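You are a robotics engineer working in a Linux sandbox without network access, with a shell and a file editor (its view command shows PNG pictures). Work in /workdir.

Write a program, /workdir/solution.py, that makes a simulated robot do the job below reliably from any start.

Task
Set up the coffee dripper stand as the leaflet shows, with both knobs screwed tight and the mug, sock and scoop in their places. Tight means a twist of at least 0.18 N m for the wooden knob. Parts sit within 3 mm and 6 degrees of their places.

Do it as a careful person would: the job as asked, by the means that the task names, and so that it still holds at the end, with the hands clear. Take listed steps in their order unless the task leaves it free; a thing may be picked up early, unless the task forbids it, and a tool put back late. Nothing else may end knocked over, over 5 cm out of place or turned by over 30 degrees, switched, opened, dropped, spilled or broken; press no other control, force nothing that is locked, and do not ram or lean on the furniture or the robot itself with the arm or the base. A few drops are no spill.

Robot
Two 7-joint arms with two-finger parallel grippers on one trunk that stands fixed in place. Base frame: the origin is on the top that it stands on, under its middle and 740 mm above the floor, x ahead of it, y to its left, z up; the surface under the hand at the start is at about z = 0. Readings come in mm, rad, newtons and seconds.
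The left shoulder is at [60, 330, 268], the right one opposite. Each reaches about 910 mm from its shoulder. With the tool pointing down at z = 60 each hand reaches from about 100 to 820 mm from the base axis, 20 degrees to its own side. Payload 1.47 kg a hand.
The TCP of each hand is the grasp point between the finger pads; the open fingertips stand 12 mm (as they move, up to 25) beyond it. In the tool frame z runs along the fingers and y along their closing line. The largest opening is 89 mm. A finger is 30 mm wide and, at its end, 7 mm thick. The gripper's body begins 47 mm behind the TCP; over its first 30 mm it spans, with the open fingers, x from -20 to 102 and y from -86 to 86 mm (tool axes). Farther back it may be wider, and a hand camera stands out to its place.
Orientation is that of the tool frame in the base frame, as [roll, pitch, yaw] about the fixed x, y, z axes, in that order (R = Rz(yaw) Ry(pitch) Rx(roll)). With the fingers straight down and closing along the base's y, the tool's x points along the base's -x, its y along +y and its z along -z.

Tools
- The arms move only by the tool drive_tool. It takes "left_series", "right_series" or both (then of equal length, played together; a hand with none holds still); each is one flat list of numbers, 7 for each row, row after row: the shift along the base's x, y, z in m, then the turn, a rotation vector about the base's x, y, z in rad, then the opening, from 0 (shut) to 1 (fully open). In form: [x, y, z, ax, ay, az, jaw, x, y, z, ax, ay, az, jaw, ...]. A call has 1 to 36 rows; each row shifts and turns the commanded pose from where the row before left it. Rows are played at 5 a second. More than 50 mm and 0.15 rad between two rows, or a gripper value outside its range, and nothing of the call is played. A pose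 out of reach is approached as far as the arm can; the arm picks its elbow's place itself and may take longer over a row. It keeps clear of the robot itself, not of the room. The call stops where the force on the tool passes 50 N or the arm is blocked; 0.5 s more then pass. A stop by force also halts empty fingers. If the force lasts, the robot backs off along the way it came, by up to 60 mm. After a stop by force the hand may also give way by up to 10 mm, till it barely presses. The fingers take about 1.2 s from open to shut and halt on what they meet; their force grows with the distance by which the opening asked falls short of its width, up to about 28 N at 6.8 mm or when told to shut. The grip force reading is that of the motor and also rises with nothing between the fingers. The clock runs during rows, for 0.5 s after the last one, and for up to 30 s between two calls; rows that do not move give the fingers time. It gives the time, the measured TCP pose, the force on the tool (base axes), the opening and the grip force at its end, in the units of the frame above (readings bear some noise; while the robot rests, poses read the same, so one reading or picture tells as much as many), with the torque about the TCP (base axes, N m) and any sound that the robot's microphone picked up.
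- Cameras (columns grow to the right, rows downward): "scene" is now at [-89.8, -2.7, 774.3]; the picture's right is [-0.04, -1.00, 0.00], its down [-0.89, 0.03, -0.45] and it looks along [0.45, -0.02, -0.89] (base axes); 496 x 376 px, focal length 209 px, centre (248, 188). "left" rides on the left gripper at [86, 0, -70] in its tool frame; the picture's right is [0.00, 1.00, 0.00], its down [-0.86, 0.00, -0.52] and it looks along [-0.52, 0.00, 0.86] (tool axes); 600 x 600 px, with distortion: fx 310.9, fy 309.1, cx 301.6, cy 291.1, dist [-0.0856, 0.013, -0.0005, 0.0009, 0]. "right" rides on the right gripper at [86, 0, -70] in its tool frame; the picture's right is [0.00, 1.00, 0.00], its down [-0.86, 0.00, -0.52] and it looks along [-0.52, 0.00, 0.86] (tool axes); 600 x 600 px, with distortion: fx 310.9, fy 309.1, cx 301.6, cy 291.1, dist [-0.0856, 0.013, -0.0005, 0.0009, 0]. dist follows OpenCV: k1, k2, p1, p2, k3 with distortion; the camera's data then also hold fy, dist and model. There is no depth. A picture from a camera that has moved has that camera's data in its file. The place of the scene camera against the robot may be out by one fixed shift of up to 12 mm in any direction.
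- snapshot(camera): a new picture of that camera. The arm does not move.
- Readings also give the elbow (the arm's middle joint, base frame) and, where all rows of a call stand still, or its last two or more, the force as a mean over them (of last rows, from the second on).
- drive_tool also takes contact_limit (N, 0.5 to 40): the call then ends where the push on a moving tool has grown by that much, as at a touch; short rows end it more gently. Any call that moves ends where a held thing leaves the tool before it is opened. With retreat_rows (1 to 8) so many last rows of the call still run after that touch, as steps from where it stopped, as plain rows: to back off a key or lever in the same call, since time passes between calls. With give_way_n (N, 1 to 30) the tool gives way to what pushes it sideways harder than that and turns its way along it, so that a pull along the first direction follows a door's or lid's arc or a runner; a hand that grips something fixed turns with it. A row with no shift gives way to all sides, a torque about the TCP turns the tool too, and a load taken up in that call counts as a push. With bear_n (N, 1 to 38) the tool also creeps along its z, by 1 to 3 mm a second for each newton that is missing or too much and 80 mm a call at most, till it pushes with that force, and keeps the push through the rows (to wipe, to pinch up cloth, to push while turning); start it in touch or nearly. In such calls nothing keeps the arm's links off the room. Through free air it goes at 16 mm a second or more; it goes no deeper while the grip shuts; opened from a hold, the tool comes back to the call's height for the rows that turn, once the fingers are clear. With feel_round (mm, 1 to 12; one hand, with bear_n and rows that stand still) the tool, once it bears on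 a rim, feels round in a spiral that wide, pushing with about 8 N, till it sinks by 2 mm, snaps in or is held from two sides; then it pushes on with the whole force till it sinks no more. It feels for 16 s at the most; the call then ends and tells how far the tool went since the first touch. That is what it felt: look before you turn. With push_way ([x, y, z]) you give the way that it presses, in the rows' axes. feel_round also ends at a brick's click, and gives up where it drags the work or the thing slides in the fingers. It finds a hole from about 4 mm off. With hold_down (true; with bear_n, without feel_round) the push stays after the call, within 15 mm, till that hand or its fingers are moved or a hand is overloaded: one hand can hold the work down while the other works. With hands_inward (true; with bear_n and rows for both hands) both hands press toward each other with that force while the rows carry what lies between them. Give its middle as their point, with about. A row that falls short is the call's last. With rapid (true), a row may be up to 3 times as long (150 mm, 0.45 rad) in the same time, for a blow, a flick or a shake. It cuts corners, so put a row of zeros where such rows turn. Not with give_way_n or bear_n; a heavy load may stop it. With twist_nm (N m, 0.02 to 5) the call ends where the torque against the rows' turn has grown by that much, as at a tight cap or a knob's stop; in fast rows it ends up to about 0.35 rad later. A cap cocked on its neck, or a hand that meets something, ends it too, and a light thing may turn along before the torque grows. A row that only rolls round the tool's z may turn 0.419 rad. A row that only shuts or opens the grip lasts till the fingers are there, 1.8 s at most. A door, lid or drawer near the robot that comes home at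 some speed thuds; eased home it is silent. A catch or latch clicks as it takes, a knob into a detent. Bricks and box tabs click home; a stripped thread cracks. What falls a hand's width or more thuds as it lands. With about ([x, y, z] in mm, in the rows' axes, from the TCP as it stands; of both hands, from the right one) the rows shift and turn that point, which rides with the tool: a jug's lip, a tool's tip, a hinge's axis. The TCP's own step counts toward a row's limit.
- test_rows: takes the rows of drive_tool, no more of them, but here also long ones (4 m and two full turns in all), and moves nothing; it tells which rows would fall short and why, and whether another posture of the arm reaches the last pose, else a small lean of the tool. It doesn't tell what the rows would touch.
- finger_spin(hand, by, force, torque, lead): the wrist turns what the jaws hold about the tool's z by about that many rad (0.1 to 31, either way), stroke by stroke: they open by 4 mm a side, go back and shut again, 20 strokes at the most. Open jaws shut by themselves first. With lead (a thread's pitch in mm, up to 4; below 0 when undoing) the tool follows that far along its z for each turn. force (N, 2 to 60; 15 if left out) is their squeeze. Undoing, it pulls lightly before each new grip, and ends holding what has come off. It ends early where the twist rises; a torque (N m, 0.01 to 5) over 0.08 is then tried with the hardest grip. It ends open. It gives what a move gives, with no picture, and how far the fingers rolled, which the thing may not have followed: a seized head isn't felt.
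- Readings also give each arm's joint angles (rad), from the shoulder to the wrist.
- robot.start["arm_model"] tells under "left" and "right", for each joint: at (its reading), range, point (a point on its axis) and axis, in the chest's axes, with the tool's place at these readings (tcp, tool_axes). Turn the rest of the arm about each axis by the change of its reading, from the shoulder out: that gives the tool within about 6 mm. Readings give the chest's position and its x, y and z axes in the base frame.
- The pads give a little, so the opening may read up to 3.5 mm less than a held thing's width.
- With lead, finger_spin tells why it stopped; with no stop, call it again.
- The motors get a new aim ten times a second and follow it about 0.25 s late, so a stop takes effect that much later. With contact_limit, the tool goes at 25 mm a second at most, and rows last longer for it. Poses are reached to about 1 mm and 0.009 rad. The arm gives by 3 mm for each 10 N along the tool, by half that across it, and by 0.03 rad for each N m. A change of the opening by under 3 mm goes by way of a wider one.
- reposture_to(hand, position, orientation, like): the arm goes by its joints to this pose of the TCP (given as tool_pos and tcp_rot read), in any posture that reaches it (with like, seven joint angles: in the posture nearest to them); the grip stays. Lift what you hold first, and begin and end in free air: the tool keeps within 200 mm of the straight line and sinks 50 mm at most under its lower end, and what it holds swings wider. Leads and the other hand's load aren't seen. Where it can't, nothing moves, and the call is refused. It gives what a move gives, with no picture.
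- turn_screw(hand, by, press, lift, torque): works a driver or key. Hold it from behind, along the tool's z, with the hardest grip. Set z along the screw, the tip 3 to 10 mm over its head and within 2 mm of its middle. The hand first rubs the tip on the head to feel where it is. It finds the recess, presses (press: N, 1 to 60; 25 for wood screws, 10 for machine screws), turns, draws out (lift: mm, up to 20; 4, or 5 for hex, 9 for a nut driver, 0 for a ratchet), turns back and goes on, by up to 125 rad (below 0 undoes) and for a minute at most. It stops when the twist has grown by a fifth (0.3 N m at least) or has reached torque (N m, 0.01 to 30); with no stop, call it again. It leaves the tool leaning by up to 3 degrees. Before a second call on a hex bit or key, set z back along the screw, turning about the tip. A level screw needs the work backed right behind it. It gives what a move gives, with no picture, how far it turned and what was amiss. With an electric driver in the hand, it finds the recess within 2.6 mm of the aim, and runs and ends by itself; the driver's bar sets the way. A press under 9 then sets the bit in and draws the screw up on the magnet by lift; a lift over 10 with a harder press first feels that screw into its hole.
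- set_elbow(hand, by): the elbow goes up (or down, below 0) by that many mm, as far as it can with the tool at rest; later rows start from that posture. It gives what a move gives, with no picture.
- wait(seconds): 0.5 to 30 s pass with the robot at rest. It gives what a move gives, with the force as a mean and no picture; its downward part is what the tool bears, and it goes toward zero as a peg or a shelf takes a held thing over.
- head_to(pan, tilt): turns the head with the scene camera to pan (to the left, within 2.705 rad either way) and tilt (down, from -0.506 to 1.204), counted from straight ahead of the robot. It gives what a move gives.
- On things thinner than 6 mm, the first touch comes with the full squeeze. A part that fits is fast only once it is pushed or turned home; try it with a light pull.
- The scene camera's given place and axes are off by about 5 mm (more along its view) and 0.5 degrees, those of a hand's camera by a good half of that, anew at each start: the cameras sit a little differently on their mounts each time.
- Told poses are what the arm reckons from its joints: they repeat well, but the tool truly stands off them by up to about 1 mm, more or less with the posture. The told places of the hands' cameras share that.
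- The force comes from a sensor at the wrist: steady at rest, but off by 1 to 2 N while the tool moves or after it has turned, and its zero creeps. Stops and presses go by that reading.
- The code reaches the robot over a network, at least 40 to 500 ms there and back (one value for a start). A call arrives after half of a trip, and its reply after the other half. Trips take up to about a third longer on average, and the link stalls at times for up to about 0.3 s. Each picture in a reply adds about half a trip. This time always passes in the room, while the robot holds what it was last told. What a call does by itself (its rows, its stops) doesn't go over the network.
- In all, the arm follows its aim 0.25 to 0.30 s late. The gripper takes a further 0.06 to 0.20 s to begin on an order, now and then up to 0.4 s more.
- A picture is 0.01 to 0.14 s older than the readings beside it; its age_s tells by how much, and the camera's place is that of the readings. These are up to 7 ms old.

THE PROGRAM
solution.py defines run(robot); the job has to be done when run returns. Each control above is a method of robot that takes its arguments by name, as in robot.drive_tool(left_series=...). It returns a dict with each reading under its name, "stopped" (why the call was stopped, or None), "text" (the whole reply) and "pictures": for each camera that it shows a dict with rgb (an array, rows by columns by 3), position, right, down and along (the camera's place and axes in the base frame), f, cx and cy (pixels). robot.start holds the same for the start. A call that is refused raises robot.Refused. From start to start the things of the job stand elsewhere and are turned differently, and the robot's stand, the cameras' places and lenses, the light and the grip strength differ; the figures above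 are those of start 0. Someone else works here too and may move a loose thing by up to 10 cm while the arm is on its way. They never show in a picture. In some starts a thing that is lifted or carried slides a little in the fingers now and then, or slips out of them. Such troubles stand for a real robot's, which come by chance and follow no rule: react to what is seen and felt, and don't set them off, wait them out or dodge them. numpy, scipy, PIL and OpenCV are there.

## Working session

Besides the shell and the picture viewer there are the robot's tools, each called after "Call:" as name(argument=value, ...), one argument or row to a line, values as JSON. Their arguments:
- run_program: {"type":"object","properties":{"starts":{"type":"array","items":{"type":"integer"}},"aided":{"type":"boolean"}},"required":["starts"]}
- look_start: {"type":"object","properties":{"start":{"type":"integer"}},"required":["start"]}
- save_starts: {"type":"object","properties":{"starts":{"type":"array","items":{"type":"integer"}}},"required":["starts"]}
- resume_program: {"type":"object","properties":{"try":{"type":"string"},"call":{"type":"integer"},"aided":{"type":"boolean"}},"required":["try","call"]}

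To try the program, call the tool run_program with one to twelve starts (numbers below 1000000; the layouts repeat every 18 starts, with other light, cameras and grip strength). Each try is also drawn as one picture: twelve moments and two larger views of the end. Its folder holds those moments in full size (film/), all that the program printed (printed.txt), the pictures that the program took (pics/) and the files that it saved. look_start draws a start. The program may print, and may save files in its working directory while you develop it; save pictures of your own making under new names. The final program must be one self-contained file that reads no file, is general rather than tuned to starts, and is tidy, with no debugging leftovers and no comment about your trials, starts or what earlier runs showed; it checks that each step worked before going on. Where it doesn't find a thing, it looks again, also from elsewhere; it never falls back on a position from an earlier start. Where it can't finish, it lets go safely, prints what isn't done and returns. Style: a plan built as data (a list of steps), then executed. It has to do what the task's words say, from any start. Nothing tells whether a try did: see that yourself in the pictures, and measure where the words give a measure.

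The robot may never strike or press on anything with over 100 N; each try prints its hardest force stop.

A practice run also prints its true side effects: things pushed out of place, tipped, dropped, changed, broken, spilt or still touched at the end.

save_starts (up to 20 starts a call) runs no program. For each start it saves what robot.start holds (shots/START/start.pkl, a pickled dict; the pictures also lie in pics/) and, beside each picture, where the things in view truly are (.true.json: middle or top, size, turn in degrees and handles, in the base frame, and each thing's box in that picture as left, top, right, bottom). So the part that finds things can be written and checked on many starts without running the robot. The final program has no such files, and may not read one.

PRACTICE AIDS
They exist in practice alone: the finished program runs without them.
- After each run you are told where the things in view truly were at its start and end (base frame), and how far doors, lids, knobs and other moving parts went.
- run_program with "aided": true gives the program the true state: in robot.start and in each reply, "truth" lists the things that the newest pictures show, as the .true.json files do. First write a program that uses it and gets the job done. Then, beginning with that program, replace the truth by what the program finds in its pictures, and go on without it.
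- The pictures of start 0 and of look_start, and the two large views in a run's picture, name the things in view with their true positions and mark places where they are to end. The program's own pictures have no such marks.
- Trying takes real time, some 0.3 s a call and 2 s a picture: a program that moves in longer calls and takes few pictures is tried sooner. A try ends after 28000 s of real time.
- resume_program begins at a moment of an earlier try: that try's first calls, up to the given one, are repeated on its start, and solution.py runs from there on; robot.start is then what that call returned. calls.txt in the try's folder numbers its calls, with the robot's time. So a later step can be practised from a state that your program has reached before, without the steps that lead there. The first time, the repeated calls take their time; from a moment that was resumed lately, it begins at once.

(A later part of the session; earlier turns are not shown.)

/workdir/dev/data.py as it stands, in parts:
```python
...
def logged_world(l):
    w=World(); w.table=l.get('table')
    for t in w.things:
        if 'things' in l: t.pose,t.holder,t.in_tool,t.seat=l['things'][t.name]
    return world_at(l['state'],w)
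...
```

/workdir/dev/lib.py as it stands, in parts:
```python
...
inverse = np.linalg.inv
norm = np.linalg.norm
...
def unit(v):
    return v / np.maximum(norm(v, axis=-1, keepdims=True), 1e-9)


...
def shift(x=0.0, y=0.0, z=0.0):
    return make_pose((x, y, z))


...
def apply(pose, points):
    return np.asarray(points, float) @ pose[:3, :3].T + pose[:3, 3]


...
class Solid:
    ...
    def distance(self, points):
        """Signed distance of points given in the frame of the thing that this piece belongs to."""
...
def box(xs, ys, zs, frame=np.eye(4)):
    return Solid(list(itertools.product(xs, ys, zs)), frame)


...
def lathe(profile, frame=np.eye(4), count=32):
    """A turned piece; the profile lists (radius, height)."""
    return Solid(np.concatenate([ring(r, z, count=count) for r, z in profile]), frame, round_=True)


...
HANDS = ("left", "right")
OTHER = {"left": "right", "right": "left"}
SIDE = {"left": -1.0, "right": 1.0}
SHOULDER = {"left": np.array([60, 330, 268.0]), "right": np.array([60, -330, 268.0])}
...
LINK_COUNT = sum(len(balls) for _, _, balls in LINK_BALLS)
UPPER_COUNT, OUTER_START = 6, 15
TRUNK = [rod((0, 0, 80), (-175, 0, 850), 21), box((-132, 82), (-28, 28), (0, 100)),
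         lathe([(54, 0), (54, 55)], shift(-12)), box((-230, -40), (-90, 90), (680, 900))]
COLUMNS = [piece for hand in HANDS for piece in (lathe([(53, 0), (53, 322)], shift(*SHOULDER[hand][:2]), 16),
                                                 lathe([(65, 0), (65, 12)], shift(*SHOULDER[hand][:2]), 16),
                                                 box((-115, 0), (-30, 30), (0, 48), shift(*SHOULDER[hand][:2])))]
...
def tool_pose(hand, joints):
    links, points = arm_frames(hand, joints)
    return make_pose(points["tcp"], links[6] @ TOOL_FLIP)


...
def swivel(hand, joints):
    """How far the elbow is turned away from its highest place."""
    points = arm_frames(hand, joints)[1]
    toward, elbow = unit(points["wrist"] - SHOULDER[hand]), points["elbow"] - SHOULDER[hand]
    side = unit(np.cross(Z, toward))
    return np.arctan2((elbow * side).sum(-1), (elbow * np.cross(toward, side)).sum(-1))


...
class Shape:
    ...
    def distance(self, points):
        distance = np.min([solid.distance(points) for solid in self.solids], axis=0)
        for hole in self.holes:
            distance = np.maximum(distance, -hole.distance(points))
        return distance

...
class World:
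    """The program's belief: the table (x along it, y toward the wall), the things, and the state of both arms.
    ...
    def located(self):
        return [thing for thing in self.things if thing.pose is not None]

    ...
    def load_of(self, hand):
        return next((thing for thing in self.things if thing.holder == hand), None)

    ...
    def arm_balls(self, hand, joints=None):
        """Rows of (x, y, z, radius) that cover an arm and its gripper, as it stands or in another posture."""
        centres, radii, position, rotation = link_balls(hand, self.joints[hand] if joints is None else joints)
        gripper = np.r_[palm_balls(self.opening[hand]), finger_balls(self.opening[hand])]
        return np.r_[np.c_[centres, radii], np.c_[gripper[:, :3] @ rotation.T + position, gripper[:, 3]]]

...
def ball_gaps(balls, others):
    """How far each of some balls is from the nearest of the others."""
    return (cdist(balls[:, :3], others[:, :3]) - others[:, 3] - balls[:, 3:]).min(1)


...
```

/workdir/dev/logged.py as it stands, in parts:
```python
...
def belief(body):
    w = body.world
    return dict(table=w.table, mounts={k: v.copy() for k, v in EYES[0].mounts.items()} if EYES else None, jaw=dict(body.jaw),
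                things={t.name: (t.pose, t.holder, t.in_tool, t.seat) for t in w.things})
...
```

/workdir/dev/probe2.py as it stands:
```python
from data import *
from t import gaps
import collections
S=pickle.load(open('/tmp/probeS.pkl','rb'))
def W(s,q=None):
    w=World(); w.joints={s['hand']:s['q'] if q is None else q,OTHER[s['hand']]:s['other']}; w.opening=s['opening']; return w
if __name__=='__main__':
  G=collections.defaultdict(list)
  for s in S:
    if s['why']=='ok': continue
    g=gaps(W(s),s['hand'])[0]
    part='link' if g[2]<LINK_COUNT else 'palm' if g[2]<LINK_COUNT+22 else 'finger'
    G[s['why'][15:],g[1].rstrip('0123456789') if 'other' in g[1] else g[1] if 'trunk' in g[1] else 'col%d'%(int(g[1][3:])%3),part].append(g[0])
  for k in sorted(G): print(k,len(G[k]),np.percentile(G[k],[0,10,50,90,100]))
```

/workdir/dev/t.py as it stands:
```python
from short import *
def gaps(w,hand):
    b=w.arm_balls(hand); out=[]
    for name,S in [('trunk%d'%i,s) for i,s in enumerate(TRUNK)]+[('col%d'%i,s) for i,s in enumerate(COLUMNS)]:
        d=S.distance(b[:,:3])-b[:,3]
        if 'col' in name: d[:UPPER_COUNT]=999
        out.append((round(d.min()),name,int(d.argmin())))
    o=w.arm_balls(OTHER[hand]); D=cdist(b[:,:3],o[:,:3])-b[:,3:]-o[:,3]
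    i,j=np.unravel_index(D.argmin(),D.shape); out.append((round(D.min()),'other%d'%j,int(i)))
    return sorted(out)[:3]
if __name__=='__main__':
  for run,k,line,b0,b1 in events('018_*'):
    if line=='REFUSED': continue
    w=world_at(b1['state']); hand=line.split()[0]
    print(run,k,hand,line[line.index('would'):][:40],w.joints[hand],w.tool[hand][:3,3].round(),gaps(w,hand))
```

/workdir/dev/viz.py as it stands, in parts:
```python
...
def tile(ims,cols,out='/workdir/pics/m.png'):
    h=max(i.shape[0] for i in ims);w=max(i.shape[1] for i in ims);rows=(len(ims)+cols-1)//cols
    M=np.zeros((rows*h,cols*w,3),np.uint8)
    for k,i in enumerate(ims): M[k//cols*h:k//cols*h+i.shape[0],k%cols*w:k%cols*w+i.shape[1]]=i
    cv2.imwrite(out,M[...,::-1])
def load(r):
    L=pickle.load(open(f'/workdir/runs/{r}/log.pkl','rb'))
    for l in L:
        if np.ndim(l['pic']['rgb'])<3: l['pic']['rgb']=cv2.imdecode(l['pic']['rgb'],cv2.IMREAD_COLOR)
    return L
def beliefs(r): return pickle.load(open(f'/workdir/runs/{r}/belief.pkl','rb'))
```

```bash
cd /workdir/dev; export OMP_NUM_THREADS=1 OPENBLAS_NUM_THREADS=1; cat > probe3.py <<'E'
from probe2 import *
# carve: mark all space that was occupied by free arm postures
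def canvas(xr,yr,k): return np.full((int((yr[1]-yr[0])*k),int((xr[1]-xr[0])*k),3),255,np.uint8)
slices=[20,45,75,110,160,230,300,380]
ims=[]
Bs=[]
for s in S:
    if s['row']<3: continue
    for q in s['way'][-3:][::2]:
        b=W(s,q).arm_balls(s['hand']); Bs.append(b[UPPER_COUNT:])
B=np.concatenate(Bs)
k=1.0
for z in slices:
    xr,yr=(-200,200),(-460,460)
    im=np.full((400,920,3),255,np.uint8)
    b=B[np.abs(B[:,2]-z)<B[:,3]+6]
    r=np.sqrt(np.maximum(b[:,3]**2-np.maximum(np.abs(b[:,2]-z)-6,0)**2,0))
    for p,rr in zip(b,r): cv2.circle(im,(int(460-p[1]),int(200-p[0])),int(rr),(170,210,170),-1)
    g=np.stack(np.broadcast_arrays(200-np.arange(400.)[:,None],460-np.arange(920.)[None],float(z)),-1)
    d=np.min([s.distance(g) for s in TRUNK+COLUMNS],0)
    im[np.abs(d)<.7]=(255,0,0); im[np.abs(d-20)<.5]=(0,0,255)
    cv2.putText(im,'z%d'%z,(5,20),0,.7,(0,0,0),2); ims.append(im)
tile(ims,2)
E
python3 probe3.py
```

```text
(no output)
```

View /workdir/pics/m.png

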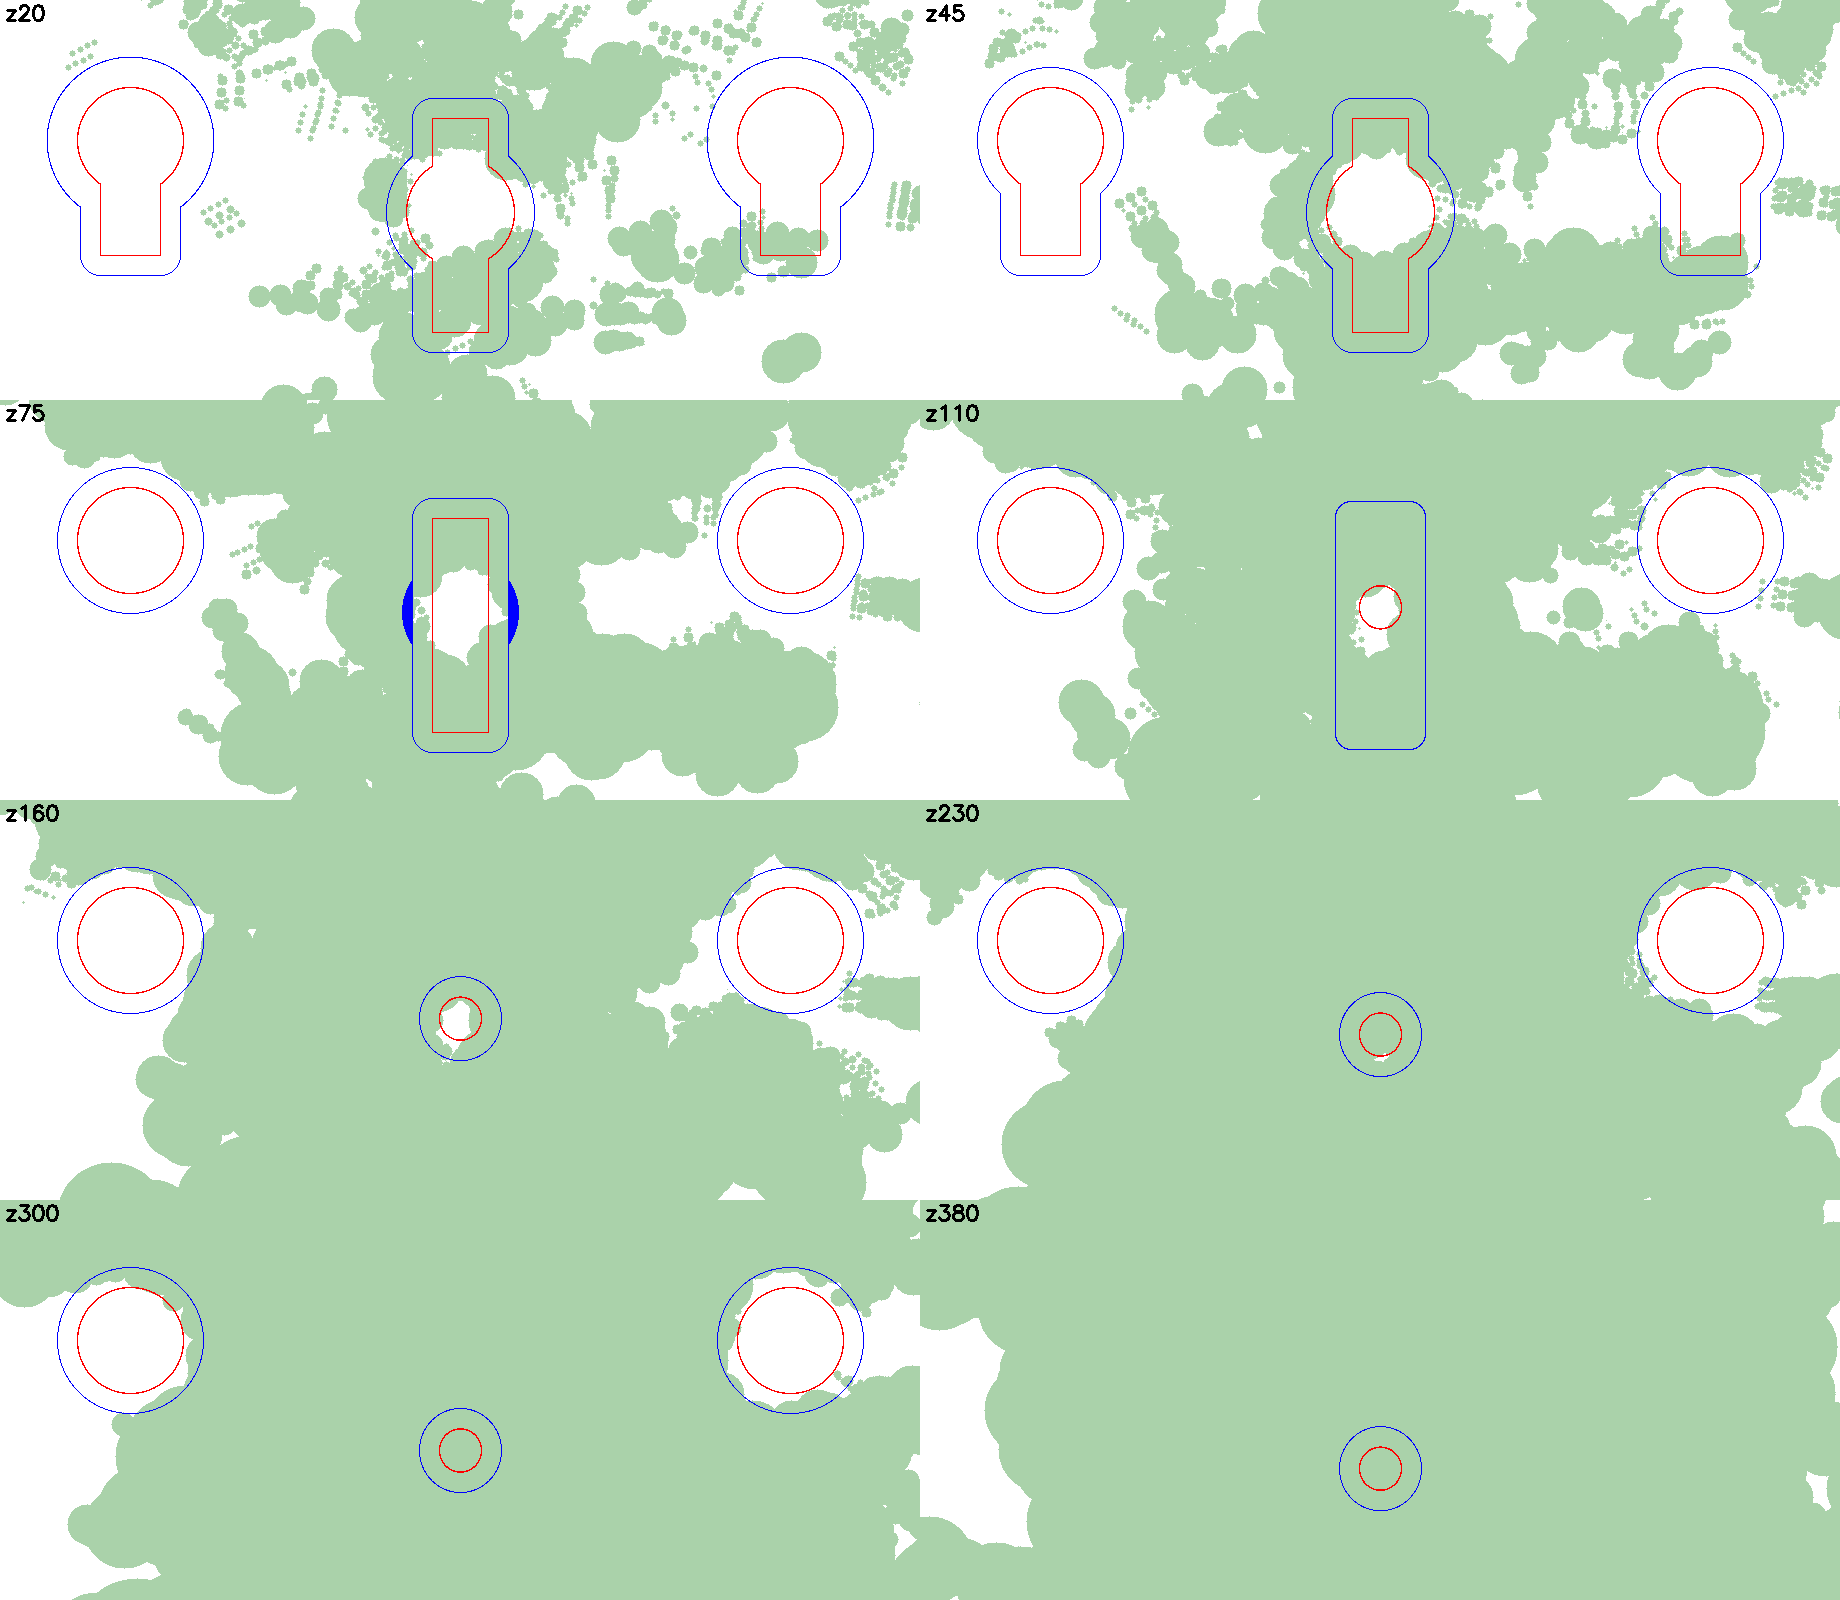

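```bash
cd /workdir/dev; export OMP_NUM_THREADS=1 OPENBLAS_NUM_THREADS=1; cat > probe4.py <<'E'
from probe2 import *
im=np.full((900,1400,3),255,np.uint8); 
for s in S:
    if s['why']=='ok' or s['row']<3: continue
    w=W(s); g=gaps(w,s['hand'])[0]
    if not g[1].startswith('col'): continue
    h=HANDS[int(g[1][3:])//3]; b=w.arm_balls(s['hand'])[UPPER_COUNT:]
    b=b[b[:,2]<360]
    d=norm(b[:,:2]-SHOULDER[h][:2],axis=1)-b[:,3]; i=d.argmin()
    part=0 if i+UPPER_COUNT<LINK_COUNT else 1 if i+UPPER_COUNT<LINK_COUNT+22 else 2
    col=[(0,0,0),(255,0,0),(0,0,255)][part]; th=-1 if 'body' in s['why'] else 1
    cv2.circle(im,(int((d[i]-30)*8),int(850-b[i,2]*2)),4,col,th)
    v=unit(b[i,:2]-SHOULDER[h][:2])*d[i]
    if b[i,2]<150: cv2.circle(im,(int(1050-v[1]*3*SIDE[h]),int(450-v[0]*3)),4,col,th)
for r in range(40,110,10): cv2.line(im,((r-30)*8,0),((r-30)*8,900),(200,200,200)); cv2.putText(im,str(r),((r-30)*8,890),0,.5,0)
for z in range(0,400,50): cv2.putText(im,str(z),(0,850-2*z),0,.5,0)
for r in (53,70,80,90): cv2.circle(im,(1050,450),r*3,(200,200,200))
tile([im],1)
E
python3 probe4.py
```

```text
(no output)
```

View /workdir/pics/m.png

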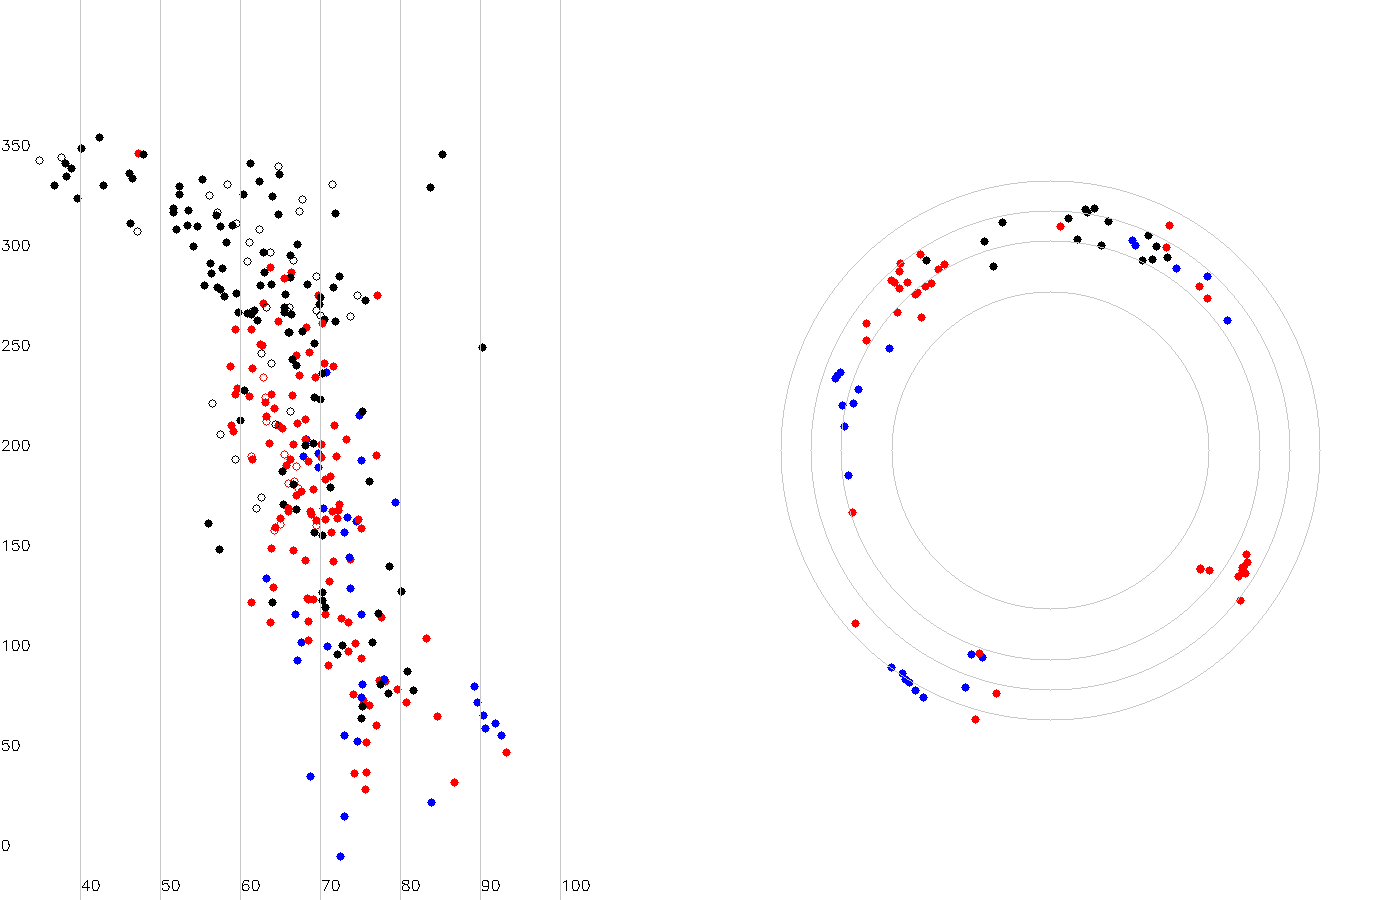

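```bash
cd /workdir/dev; export OMP_NUM_THREADS=1 OPENBLAS_NUM_THREADS=1; cat hops.py; cat > t2.py <<'E'
from data import *
BER=[p for h in HANDS for p in (lathe([(79,0),(79,335)],shift(*SHOULDER[h][:2]),16),box((-145,0),(-62,62),(0,85),shift(*SHOULDER[h][:2])))]
H=[]
for f in sorted(glob.glob('/workdir/runs/01[5-8]_*/belief.pkl')):
    run=f.split('/')[3]; B=beliefs(run)
    for k in sorted(B):
        if k+1 not in B or B[k]['next'][0]!='reposture_to': continue
        a=B[k]['next'][1]; h=a['hand']; s0,s1=B[k]['state'],B[k+1]['state']
        q0,g,q1=np.array(s0[h+'_joint angles']),np.array(a['like']),np.array(s1[h+'_joint angles'])
        H.append(dict(run=run,k=k+1,hand=h,q0=q0,g=g,q1=q1,refused=s0['clock']==s1['clock'],stopped=s1['stopped'],other=np.array(s0[OTHER[h]+'_joint angles']),opening={x:s0[x+'_opening'] for x in HANDS},stack=B[k]['stack']))
for x in H:
    w=World(); w.opening=x['opening']; h=x['hand']; w.joints={h:x['q0'],OTHER[h]:x['other']}
    b=np.array([w.arm_balls(h,q) for q in np.linspace(x['q0'],x['g'],9)]); o=w.arm_balls(OTHER[h])
    x['col']=min((S.distance(b[:,UPPER_COUNT:,:3])-b[:,UPPER_COUNT:,3]).min() for S in BER)
    x['trunk']=min((S.distance(b[...,:3])-b[...,3]).min() for S in TRUNK[::2])
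    x['head']=(TRUNK[3].distance(b[...,:3])-b[...,3]).min()
    x['oth']=ball_gaps(b.reshape(-1,4),o).min()
    x['own']=min(ball_gaps(bb[OUTER_START:],bb[:UPPER_COUNT+1]).min() for bb in b)
pickle.dump(H,open('/tmp/H.pkl','wb'))
print(len(H))
for x in H:
    if x['refused']: print(x['run'][4:],x['k'],x['hand'][0],x['q0'],x['g'],'col %.0f tr %.0f hd %.0f oth %.0f own %.0f'%(x['col'],x['trunk'],x['head'],x['oth'],x['own']),'sw %.2f'%swivel(x['hand'],x['g']))
for key in('col','trunk','head','oth','own'): print(key,np.percentile([x[key] for x in H if not x['refused']],[0,1,5,20]))
E
python3 t2.py
```

```text
from data import *
def hops(pattern):
    out=[]
    for f in sorted(glob.glob(f'/workdir/runs/{pattern}/belief.pkl')):
        B=pickle.load(open(f,'rb'))
        for k in B:
            c,a=B[k]['next']
            if c=='reposture_to' and k+1 in B:
                h=a['hand']; q0=np.array(B[k]['state'][h+'_joint angles']); q1=np.array(B[k+1]['state'][h+'_joint angles'])
                out.append((f.split('/')[3],k+1,h,q0,np.array(a['like']),q1,norm(np.array(B[k+1]['state'][h+'_tool_pos'])-a['position'])))
    return out
if __name__=='__main__':
    H=hops(sys.argv[1]); print(len(H),'not arrived',sum(h[6]>10 for h in H))
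    D=[]
    for r,k,h,q0,like,q1,e in H:
        if e>10: 
            if norm(q0-q1)<0.01: print('refused',r,k,h,q0,like)
            continue
        P=arm_frames(h,like)[1]; Q=arm_frames(h,q1)[1]
        D.append((norm(link_balls(h,like)[0]-link_balls(h,q1)[0],axis=1).max(),np.abs(like-q1).max(),norm((P['wrist']-SHOULDER[h])[:2]),r,k,h,like,q1,q0))
    d=np.array([x[0] for x in D]); print(np.percentile(d,[50,80,90,95,99,100]))
    for x in sorted(D,key=lambda x:-x[0])[:28]: print('%.0f %.2f w%.0f'%x[:3],x[3][-3:],x[4],x[5][0],x[6],x[7]-x[6], 'from',x[8]-x[6])
3029
start118 597 r [ 1.32 -0.93  1.11  2.11 -0.41  1.18 -0.93] [ 0.91 -1.71  1.28  1.99 -0.9   1.07 -0.71] col 135 tr 100 hd 111 oth 320 own 166 sw 1.84
start118 635 r [ 1.58 -0.59  0.06  2.   -0.07  1.85 -0.02] [ 1.66 -1.11 -0.03  2.03  0.27  1.69  0.38] col 134 tr 78 hd 23 oth 180 own 172 sw -2.27
start126 104 l [ 0.37  0.14  0.83  2.16 -1.57  0.09 -0.48] [-0.09 -0.42  1.02  2.67 -2.62 -0.79  1.69] col 46 tr 63 hd 136 oth 114 own 17 sw -0.37
start126 106 l [ 0.37  0.14  0.83  2.16 -1.58  0.09 -0.48] [-0.09 -0.42  1.02  2.67 -2.62 -0.79  1.69] col 47 tr 63 hd 136 oth 115 own 17 sw -0.37
start126 107 l [ 0.37  0.14  0.83  2.16 -1.58  0.09 -0.48] [ 1.74  0.62 -1.1   1.73 -2.21 -0.85  0.59] col 47 tr 109 hd 151 oth 115 own 177 sw -0.57
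start126 108 l [ 0.37  0.14  0.83  2.16 -1.58  0.09 -0.48] [ 1.74  0.62 -1.1   1.73 -2.21 -0.85  0.59] col 47 tr 109 hd 151 oth 115 own 177 sw -0.57
start126 109 l [ 0.37  0.14  0.83  2.16 -1.58  0.09 -0.48] [ 0.2  -0.11  0.89  2.41 -2.14 -0.33  0.67] col 47 tr 87 hd 157 oth 115 own 121 sw -0.09
start126 110 l [ 0.37  0.14  0.83  2.16 -1.58  0.09 -0.48] [ 0.2  -0.11  0.89  2.41 -2.14 -0.33  0.67] col 47 tr 87 hd 157 oth 115 own 121 sw -0.09
start126 111 l [ 0.37  0.14  0.83  2.16 -1.58  0.09 -0.48] [-0.09 -0.42  1.02  2.67 -2.62 -0.79  1.69] col 47 tr 63 hd 136 oth 115 own 17 sw -0.37
start126 112 l [ 0.37  0.14  0.83  2.16 -1.58  0.09 -0.48] [-0.09 -0.42  1.02  2.67 -2.62 -0.79  1.69] col 47 tr 63 hd 136 oth 115 own 17 sw -0.37
start126 113 l [ 0.37  0.14  0.83  2.16 -1.58  0.09 -0.48] [ 0.18 -0.12  0.9   2.41 -2.13 -0.34  0.65] col 47 tr 88 hd 156 oth 115 own 121 sw -0.10
start126 114 l [ 0.37  0.14  0.83  2.16 -1.58  0.09 -0.48] [ 0.18 -0.12  0.9   2.41 -2.13 -0.34  0.65] col 47 tr 88 hd 156 oth 115 own 121 sw -0.10
start126 398 l [ 2.49 -0.35  0.65  2.65 -0.54  1.91  1.86] [ 2.63 -0.81  0.91  1.88 -1.1   2.28  1.37] col 40 tr 131 hd 194 oth 84 own 90 sw -1.04
start126 584 r [ 0.62 -0.1   0.07  1.75  0.08  1.04  2.35] [ 0.54 -0.83  0.18  1.74 -0.21  1.55  2.45] col 135 tr 183 hd 127 oth 325 own 173 sw 0.98
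start126 588 r [-0.3  -1.31  0.02  1.23  0.03  2.04  1.5 ] [-0.08 -1.58  0.68  0.67 -0.34  2.37  1.2 ] col 146 tr 126 hd 28 oth 210 own 153 sw 2.44
start127 33 r [ 0.88 -0.38  1.49  1.81 -0.13  1.46  0.73] [ 1.16 -1.58  1.22  1.89 -0.69  0.83  1.24] col 134 tr 98 hd 64 oth 284 own 175 sw 1.77
start127 34 r [ 0.88 -0.38  1.49  1.81 -0.13  1.46  0.73] [ 1.24 -1.61  1.09  1.95 -0.59  0.76  0.94] col 134 tr 98 hd 64 oth 284 own 175 sw 1.87
start127 35 r [ 0.88 -0.38  1.49  1.81 -0.13  1.46  0.73] [ 1.21 -1.57  1.1   1.87 -0.53  0.84  0.67] col 134 tr 98 hd 64 oth 284 own 175 sw 1.84
start127 37 r [ 2.34 -0.03  0.73  1.73 -1.87  1.77  1.31] [ 2.07 -0.75  0.92  2.32 -1.75  1.97  1.55] col 135 tr 132 hd 27 oth 430 own 146 sw 0.76
start127 553 r [ 2.4  -0.6   0.03  1.9   0.02  1.84 -1.85] [ 1.89 -0.99  0.09  1.98  0.36  1.78 -2.01] col 134 tr 79 hd 24 oth 273 own 172 sw 0.85
start127 627 l [ 2.44 -0.55 -0.82  1.97 -0.46 -0.16 -1.32] [ 2.9  -0.79 -1.22  1.94 -0.66 -1.11 -1.56] col 136 tr 170 hd 67 oth 294 own 177 sw 0.95
start127 662 l [ 1.72 -0.17 -0.42  2.27  0.44  0.5  -1.75] [ 2.21 -0.08 -0.47  2.71  1.49 -0.84 -2.62] col 58 tr 25 hd 144 oth 118 own 107 sw 0.04
start128 494 l [-0.49  0.29  1.85  2.23  0.02  0.81 -2.61] [ 0.04  0.08  1.16  1.93 -0.02  1.38 -0.98] col 83 tr 106 hd 168 oth 91 own 126 sw 0.08
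start128 495 l [-0.49  0.29  1.85  2.23  0.02  0.81 -2.61] [ 0.04  0.08  1.16  1.93 -0.02  1.38 -0.98] col 83 tr 106 hd 168 oth 91 own 126 sw 0.08
start128 496 l [-0.49  0.29  1.85  2.23  0.02  0.81 -2.61] [-0.23  0.04  1.36  1.93  0.02  1.38 -1.05] col 83 tr 106 hd 168 oth 101 own 126 sw 0.05
start128 497 l [-0.49  0.29  1.85  2.23  0.02  0.81 -2.61] [-0.23  0.04  1.36  1.93  0.02  1.38 -1.05] col 83 tr 106 hd 168 oth 101 own 126 sw 0.05
start128 498 l [-0.49  0.29  1.85  2.23  0.02  0.81 -2.61] [-0.36 -0.    1.43  1.93  0.05  1.38 -1.11] col 83 tr 106 hd 162 oth 104 own 126 sw -0.00
start128 499 l [-0.49  0.29  1.85  2.23  0.02  0.81 -2.61] [-0.36 -0.    1.43  1.93  0.05  1.38 -1.11] col 83 tr 106 hd 162 oth 104 own 126 sw -0.00
start128 500 l [-0.49  0.29  1.85  2.23  0.02  0.81 -2.61] [ 0.04  0.08  1.16  1.93 -0.02  1.38 -0.98] col 83 tr 106 hd 168 oth 91 own 126 sw 0.08
start128 501 l [-0.49  0.29  1.85  2.23  0.02  0.81 -2.61] [ 0.04  0.08  1.16  1.93 -0.02  1.38 -0.98] col 83 tr 106 hd 168 oth 91 own 126 sw 0.08
start128 502 l [-0.49  0.29  1.85  2.23  0.02  0.81 -2.61] [-0.23  0.04  1.36  1.93  0.02  1.38 -1.05] col 83 tr 106 hd 168 oth 101 own 126 sw 0.05
start128 503 l [-0.49  0.29  1.85  2.23  0.02  0.81 -2.61] [-0.23  0.04  1.36  1.93  0.02  1.38 -1.05] col 83 tr 106 hd 168 oth 101 own 126 sw 0.05
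start128 504 l [-0.49  0.29  1.85  2.23  0.02  0.81 -2.61] [-0.36 -0.    1.43  1.93  0.05  1.38 -1.11] col 83 tr 106 hd 162 oth 104 own 126 sw -0.00
start128 505 l [-0.49  0.29  1.85  2.23  0.02  0.81 -2.61] [-0.36 -0.    1.43  1.93  0.05  1.38 -1.11] col 83 tr 106 hd 162 oth 104 own 126 sw -0.00
start128 506 l [-0.49  0.29  1.85  2.23  0.02  0.81 -2.61] [ 0.01  0.03  1.18  1.97 -0.04  1.36 -1.11] col 83 tr 106 hd 157 oth 105 own 126 sw 0.03
start128 507 l [-0.49  0.29  1.85  2.23  0.02  0.81 -2.61] [ 0.01  0.03  1.18  1.97 -0.04  1.36 -1.11] col 83 tr 106 hd 157 oth 105 own 126 sw 0.03
start128 508 l [-0.49  0.29  1.85  2.23  0.02  0.81 -2.61] [-0.16  0.01  1.3   1.97 -0.01  1.36 -1.16] col 83 tr 106 hd 157 oth 105 own 126 sw 0.01
start128 509 l [-0.49  0.29  1.85  2.23  0.02  0.81 -2.61] [-0.16  0.01  1.3   1.97 -0.01  1.36 -1.16] col 83 tr 106 hd 157 oth 105 own 126 sw 0.01
start128 510 l [-0.49  0.29  1.85  2.23  0.02  0.81 -2.61] [-0.28 -0.03  1.37  1.97  0.02  1.36 -1.22] col 83 tr 106 hd 152 oth 105 own 126 sw -0.04
start128 511 l [-0.49  0.29  1.85  2.23  0.02  0.81 -2.61] [-0.28 -0.03  1.37  1.97  0.02  1.36 -1.22] col 83 tr 106 hd 152 oth 105 own 126 sw -0.04
start128 513 l [-0.3   0.26  1.67  2.08 -0.11  1.13 -2.  ] [ 0.27 -0.09  0.97  2.05 -0.14  1.45 -0.82] col 101 tr 112 hd 126 oth 104 own 152 sw -0.08
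start128 514 l [-0.3   0.26  1.67  2.08 -0.11  1.13 -2.  ] [ 0.29 -0.07  0.96  2.04 -0.16  1.45 -0.81] col 101 tr 112 hd 128 oth 104 own 152 sw -0.06
start128 593 r [ 2.77 -0.44  0.07  1.87 -0.09  1.81  0.29] [ 2.82 -1.2   0.01  1.82 -0.24  1.65 -0.34] col 134 tr 144 hd 74 oth 92 own 175 sw 3.11
start131 443 r [ 2.72 -0.6   0.04  1.9   0.02  1.84 -1.71] [ 2.44 -1.01 -0.1   1.96 -0.22  1.62 -1.89] col 134 tr 87 hd 43 oth 286 own 174 sw -1.23
start131 444 r [ 2.72 -0.6   0.04  1.9   0.02  1.84 -1.71] [ 1.85 -1.04  0.11  1.88 -0.1   1.57 -1.72] col 134 tr 90 hd 30 oth 298 own 174 sw 2.01
start133 109 r [ 0.39 -0.64  0.04  2.04  0.36  0.78  0.13] [ 0.28 -1.85  0.04  2.23  0.24  0.49  1.35] col 121 tr 184 hd 169 oth 175 own 171 sw 3.07
start133 149 r [ 2.35 -0.6   0.06  1.9   0.03  1.84  0.62] [ 1.84 -1.09  0.51  1.6   0.12  1.63  0.94] col 134 tr 46 hd 24 oth 238 own 172 sw 1.97
start133 235 l [ 2.38 -1.12  0.32  2.32 -0.42  2.15 -1.26] [ 2.38 -1.44  0.32  2.26 -0.36  2.17 -1.98] col 61 tr 183 hd 191 oth 43 own 115 sw -2.16
start134 53 l [ 0.21  0.21  0.96  2.21 -0.19  0.98 -1.18] [-0.95  0.24  1.88  2.24 -0.09  1.31 -2.69] col 126 tr 163 hd 206 oth 170 own 125 sw 0.25
start136 473 r [ 0.65  0.27  1.81  2.67 -0.71  1.09 -1.93] [ 1.49  0.1   1.15  2.55 -0.63  1.54 -1.55] col 40 tr 51 hd 119 oth 286 own 55 sw -0.09
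start136 478 r [ 0.65  0.27  1.81  2.67 -0.71  1.09 -1.93] [ 1.49  0.1   1.15  2.55 -0.63  1.54 -1.55] col 40 tr 51 hd 119 oth 174 own 55 sw -0.09
start136 480 r [ 1.14  0.06  1.65  2.63 -0.78  1.17 -1.44] [ 1.34 -0.57  1.65  2.51 -0.89  1.1  -0.78] col 51 tr 86 hd 133 oth 203 own 60 sw 0.57
start136 485 r [ 1.14  0.05  1.64  2.63 -0.78  1.17 -1.44] [ 1.45 -0.48  1.11  2.15 -0.44  1.67 -0.84] col 51 tr 50 hd 121 oth 315 own 60 sw 0.52
start136 486 r [ 1.14  0.05  1.64  2.63 -0.78  1.17 -1.44] [ 1.27 -0.24  1.39  2.53 -0.5   1.16 -1.05] col 51 tr 78 hd 133 oth 368 own 60 sw 0.24
start136 488 r [ 1.14  0.05  1.64  2.63 -0.78  1.17 -1.44] [ 1.27 -0.24  1.39  2.53 -0.5   1.16 -1.05] col 51 tr 78 hd 133 oth 368 own 60 sw 0.24
start136 489 r [ 1.14  0.05  1.64  2.63 -0.78  1.17 -1.44] [ 1.27 -0.71  1.52  2.19 -0.72  1.83 -0.94] col 51 tr 56 hd 133 oth 319 own 60 sw 0.76
start136 491 r [ 1.14  0.05  1.64  2.63 -0.78  1.17 -1.44] [ 1.27 -0.71  1.52  2.19 -0.72  1.83 -0.94] col 51 tr 56 hd 133 oth 295 own 60 sw 0.76
start136 492 r [ 1.14  0.05  1.64  2.63 -0.78  1.17 -1.44] [ 1.93 -1.18  1.77  2.76 -0.44  1.21 -0.44] col 49 tr 86 hd 133 oth 381 own 31 sw 1.17
start136 493 r [ 1.14  0.05  1.64  2.63 -0.78  1.17 -1.44] [ 1.93 -1.18  1.77  2.76 -0.44  1.21 -0.44] col 49 tr 86 hd 133 oth 381 own 31 sw 1.17
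start136 494 r [ 1.14  0.05  1.64  2.63 -0.78  1.17 -1.44] [ 1.26 -0.68  1.28  2.17 -0.68  1.43 -0.77] col 51 tr 47 hd 133 oth 264 own 60 sw 0.76
start136 497 r [ 1.36 -0.88  2.14  2.58 -0.61  1.29 -0.8 ] [ 1.3  -0.81  0.15  2.29  0.1   2.15 -1.04] col 15 tr 29 hd 66 oth 292 own 57 sw 0.26
start137 554 r [ 0.63  0.02 -0.15  1.89 -0.91  0.19  1.85] [ 0.16  0.28 -0.01  1.95 -1.58 -0.99  2.57] col 155 tr 184 hd 206 oth 229 own 179 sw 0.00
start137 560 r [ 0.63  0.02 -0.15  1.89 -0.91  0.19  1.85] [ 0.16  0.28 -0.01  1.95 -1.58 -0.99  2.57] col 155 tr 184 hd 206 oth 368 own 179 sw 0.00
col [-11.19  -0.89  22.97  80.74]
trunk [-3.01 21.29 31.08 93.81]
head [  2.55  22.62  41.36 129.94]
oth [ 2.82 22.2  26.96 42.94]
own [ 20.26  50.92  84.77 132.17]
```

```bash
cd /workdir/dev; export OMP_NUM_THREADS=1 OPENBLAS_NUM_THREADS=1; cat > t2.py <<'E'
from data import *
H=pickle.load(open('/tmp/H.pkl','rb')); BB={}
def clear(x):
    B=BB.setdefault(x['run'],None) or beliefs(x['run']); BB[x['run']]=B
    w=logged_world(B[x['k']-1]); h=x['hand']; load=w.load_of(h); out=[]
    for q in np.linspace(x['q0'],x['g'],13):
        b=w.arm_balls(h,q)[2:]
        if load: b=np.r_[b,np.c_[apply(tool_pose(h,q)@load.in_tool,load.shape.balls[:,:3]),load.shape.balls[:,3]]]
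        d=[((t.shape.distance(apply(inverse(t.pose),b[:,:3]))-b[:,3]),t.name) for t in w.located() if t is not load]+[(b[:,2]-b[:,3],'table')]
        out.append(min((round(e.min()),n,int(e.argmin())) for e,n in d))
    return load and load.name,out
last=None
for x in H:
    if x['refused'] and x['g'][1]>-0.75:
        if last is not None and norm(x['q0']-last)<.02 and x['k']%3: continue
        last=x['q0']; l,o=clear(x); P0,P1=tool_pose(x['hand'],x['q0']),tool_pose(x['hand'],x['g'])
        print(x['run'][4:],x['k'],l,o[0],min(o),o[-1],P0[:3,3].round(),P1[:3,3].round(),x['stack'][4:7])
O=[clear(x)[1] for x in H[::5] if not x['refused']]
print(np.percentile([o[0][0] for o in O],[0,2,5,20]),np.percentile([min(o)[0] for o in O],[0,2,5,20]))
E
python3 t2.py
```

```text
start126 104 mug (111, 'leaflet', 1) (21, 'base', 61) (21, 'base', 61) [ 224. -238.  244.] [136. 142. 104.] ['new', 'reach', 'take_stance']
start126 108 mug (111, 'leaflet', 1) (73, 'post A', 63) (104, 'post B', 63) [ 224. -238.  243.] [ 330. -135.  174.] ['new', 'reach', 'take_stance']
start126 111 mug (111, 'leaflet', 1) (21, 'base', 61) (21, 'base', 61) [ 224. -238.  243.] [136. 142. 104.] ['new', 'reach', 'take_stance']
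start126 114 mug (111, 'leaflet', 1) (47, 'beaker', 63) (47, 'beaker', 63) [ 224. -238.  243.] [ 156. -101.  168.] ['new', 'reach', 'take_stance']
start127 37 None (281, 'sock', 1) (281, 'sock', 1) (289, 'sock', 1) [-354.  -63.  668.] [-157. -225.  679.] ['new', 'look', 'calibrate']
start127 662 scoop (163, 'knob B', 15) (79, 'top', 22) (79, 'top', 22) [ 180. -188.  283.] [229. -38. 205.] ['new', 'reach', 'take_stance']
start128 494 sock (20, 'beaker', 80) (20, 'beaker', 80) (58, 'beaker', 80) [ 139. -142.  218.] [222. -73. 244.] ['new', 'reach', 'take_stance']
start128 495 sock (20, 'beaker', 80) (20, 'beaker', 80) (58, 'beaker', 80) [ 139. -142.  218.] [222. -73. 244.] ['new', 'reach', 'take_stance']
start128 498 sock (20, 'beaker', 80) (20, 'beaker', 80) (76, 'top', 76) [ 139. -142.  218.] [257. -57. 258.] ['new', 'reach', 'take_stance']
start128 501 sock (20, 'beaker', 80) (20, 'beaker', 80) (58, 'beaker', 80) [ 139. -142.  218.] [222. -73. 244.] ['new', 'reach', 'take_stance']
start128 504 sock (20, 'beaker', 80) (20, 'beaker', 80) (76, 'top', 76) [ 139. -142.  218.] [257. -57. 258.] ['new', 'reach', 'take_stance']
start128 507 sock (20, 'beaker', 80) (17, 'beaker', 80) (52, 'beaker', 80) [ 139. -142.  218.] [224. -64. 238.] ['new', 'reach', 'take_stance']
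start128 510 sock (20, 'beaker', 80) (19, 'beaker', 80) (68, 'top', 76) [ 139. -142.  218.] [256. -50. 245.] ['new', 'reach', 'take_stance']
start128 513 sock (35, 'beaker', 80) (17, 'beaker', 80) (66, 'beaker', 79) [ 156. -110.  219.] [214. -20. 238.] ['new', 'reach', 'take_stance']
start134 53 mug (26, 'base', 66) (26, 'base', 66) (91, 'base', 67) [232. -57. 114.] [267.  48. 177.] ['new', 'reach', 'take_stance']
start136 473 sock (25, 'table', 76) (25, 'table', 72) (39, 'beaker', 76) [ -93. -121.   59.] [ -38. -128.  119.] ['new', 'reach', 'take_stance']
start136 480 sock (14, 'table', 61) (14, 'table', 61) (90, 'table', 80) [-125. -123.   79.] [-227.  -76.  203.] ['new', 'reach', 'take_stance']
start136 486 sock (15, 'table', 61) (15, 'table', 61) (25, 'table', 80) [-125. -123.   80.] [-125.  -88.  126.] ['new', 'reach', 'take_stance']
start136 489 sock (15, 'table', 61) (15, 'table', 61) (213, 'beaker', 80) [-125. -123.   80.] [-147. -114.  384.] ['new', 'reach', 'take_stance']
start137 554 sock (148, 'top', 79) (20, 'top', 80) (20, 'top', 80) [630.  -6. 448.] [522.  -9. 336.] ['new', 'reach', 'take_stance']
[ 8. 19. 23. 40.] [ 8. 15. 17. 25.]
```

```bash
cd /workdir/dev; export OMP_NUM_THREADS=1 OPENBLAS_NUM_THREADS=1; cat > t2.py <<'E'
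from data import *
H=pickle.load(open('/tmp/H.pkl','rb')); BB={}
R=[]
for x in H:
    B=BB.setdefault(x['run'],None) or beliefs(x['run']); BB[x['run']]=B
    w=logged_world(B[x['k']-1]); h=x['hand']; load=w.load_of(h)
    if not load: continue
    P=[tool_pose(h,q) for q in np.linspace(x['q0'],x['g'],13)]
    up=P[0][2,:3]
    swing=[np.degrees(np.arccos(np.clip(p[2,:3]@up,-1,1))) for p in P]
    R.append((x['refused'],load.name,x['run'][-3:],x['k'],round(max(swing)),round(swing[-1]),round(x['q0'][5],2),round(x['g'][5],2),round(min(P[0][2,3],P[-1][2,3])-min(p[2,3] for p in P))))
print(len(R))
for r in R:
    if r[0] and r[2]!='128' or r[7]<0 or r[6]<0: print(r)
print(np.percentile([r[4]-r[5] for r in R if not r[0]],[50,80,95,100]))
E
python3 t2.py
```

```text
503
(False, 'knob B', '118', 456, 12, 0, np.float64(-0.23), np.float64(0.42), 0)
(True, 'sock', '118', 597, 73, 73, np.float64(1.18), np.float64(1.07), 0)
(False, 'knob B', '121', 397, 26, 24, np.float64(-0.29), np.float64(0.57), 0)
(True, 'mug', '126', 104, 51, 51, np.float64(0.09), np.float64(-0.79), 0)
(True, 'mug', '126', 106, 51, 51, np.float64(0.09), np.float64(-0.79), 0)
(True, 'mug', '126', 107, 27, 27, np.float64(0.09), np.float64(-0.85), 34)
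(True, 'mug', '126', 108, 27, 27, np.float64(0.09), np.float64(-0.85), 34)
(True, 'mug', '126', 109, 32, 32, np.float64(0.09), np.float64(-0.33), 0)
(True, 'mug', '126', 110, 32, 32, np.float64(0.09), np.float64(-0.33), 0)
(True, 'mug', '126', 111, 51, 51, np.float64(0.09), np.float64(-0.79), 0)
(True, 'mug', '126', 112, 51, 51, np.float64(0.09), np.float64(-0.79), 0)
(True, 'mug', '126', 113, 31, 31, np.float64(0.09), np.float64(-0.34), 0)
(True, 'mug', '126', 114, 31, 31, np.float64(0.09), np.float64(-0.34), 0)
(False, 'mug', '126', 115, 23, 23, np.float64(0.09), np.float64(-0.56), 7)
(False, 'mug', '126', 116, 31, 31, np.float64(-0.56), np.float64(-1.22), 0)
(False, 'mug', '126', 117, 53, 53, np.float64(-1.24), np.float64(-1.17), 0)
(False, 'mug', '126', 130, 1, 1, np.float64(-1.19), np.float64(-1.05), 0)
(True, 'scoop', '126', 584, 23, 23, np.float64(1.04), np.float64(1.55), 0)
(True, 'scoop', '126', 588, 52, 52, np.float64(2.04), np.float64(2.37), 0)
(False, 'scoop', '127', 626, 61, 61, np.float64(0.78), np.float64(-0.16), 0)
(True, 'scoop', '127', 627, 53, 53, np.float64(-0.16), np.float64(-1.11), 0)
(False, 'scoop', '127', 628, 36, 36, np.float64(-0.16), np.float64(0.44), 0)
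(True, 'scoop', '127', 662, 45, 45, np.float64(0.5), np.float64(-0.84), 0)
(False, 'sock', '132', 513, 86, 86, np.float64(1.92), np.float64(-0.18), 22)
(False, 'sock', '132', 514, 26, 26, np.float64(-0.18), np.float64(-0.53), 0)
(True, 'mug', '134', 53, 24, 24, np.float64(0.98), np.float64(1.31), 0)
(False, 'knob B', '136', 371, 13, 0, np.float64(-0.22), np.float64(0.42), 0)
(True, 'sock', '136', 473, 33, 33, np.float64(1.09), np.float64(1.54), 0)
(True, 'sock', '136', 478, 33, 33, np.float64(1.09), np.float64(1.54), 0)
(True, 'sock', '136', 480, 59, 59, np.float64(1.17), np.float64(1.1), 0)
(True, 'sock', '136', 485, 55, 55, np.float64(1.17), np.float64(1.67), 0)
(True, 'sock', '136', 486, 28, 28, np.float64(1.17), np.float64(1.16), 0)
(True, 'sock', '136', 488, 28, 28, np.float64(1.17), np.float64(1.16), 0)
(True, 'sock', '136', 489, 78, 78, np.float64(1.17), np.float64(1.83), 0)
(True, 'sock', '136', 491, 78, 78, np.float64(1.17), np.float64(1.83), 0)
(True, 'sock', '136', 492, 98, 98, np.float64(1.17), np.float64(1.21), 0)
(True, 'sock', '136', 493, 98, 98, np.float64(1.17), np.float64(1.21), 0)
(True, 'sock', '136', 494, 79, 79, np.float64(1.17), np.float64(1.43), 0)
(True, 'sock', '136', 497, 79, 79, np.float64(1.29), np.float64(2.15), 0)
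(True, 'sock', '137', 554, 37, 37, np.float64(0.19), np.float64(-0.99), 0)
(True, 'sock', '137', 560, 37, 37, np.float64(0.19), np.float64(-0.99), 0)
[ 0.  0.  1. 24.]
```

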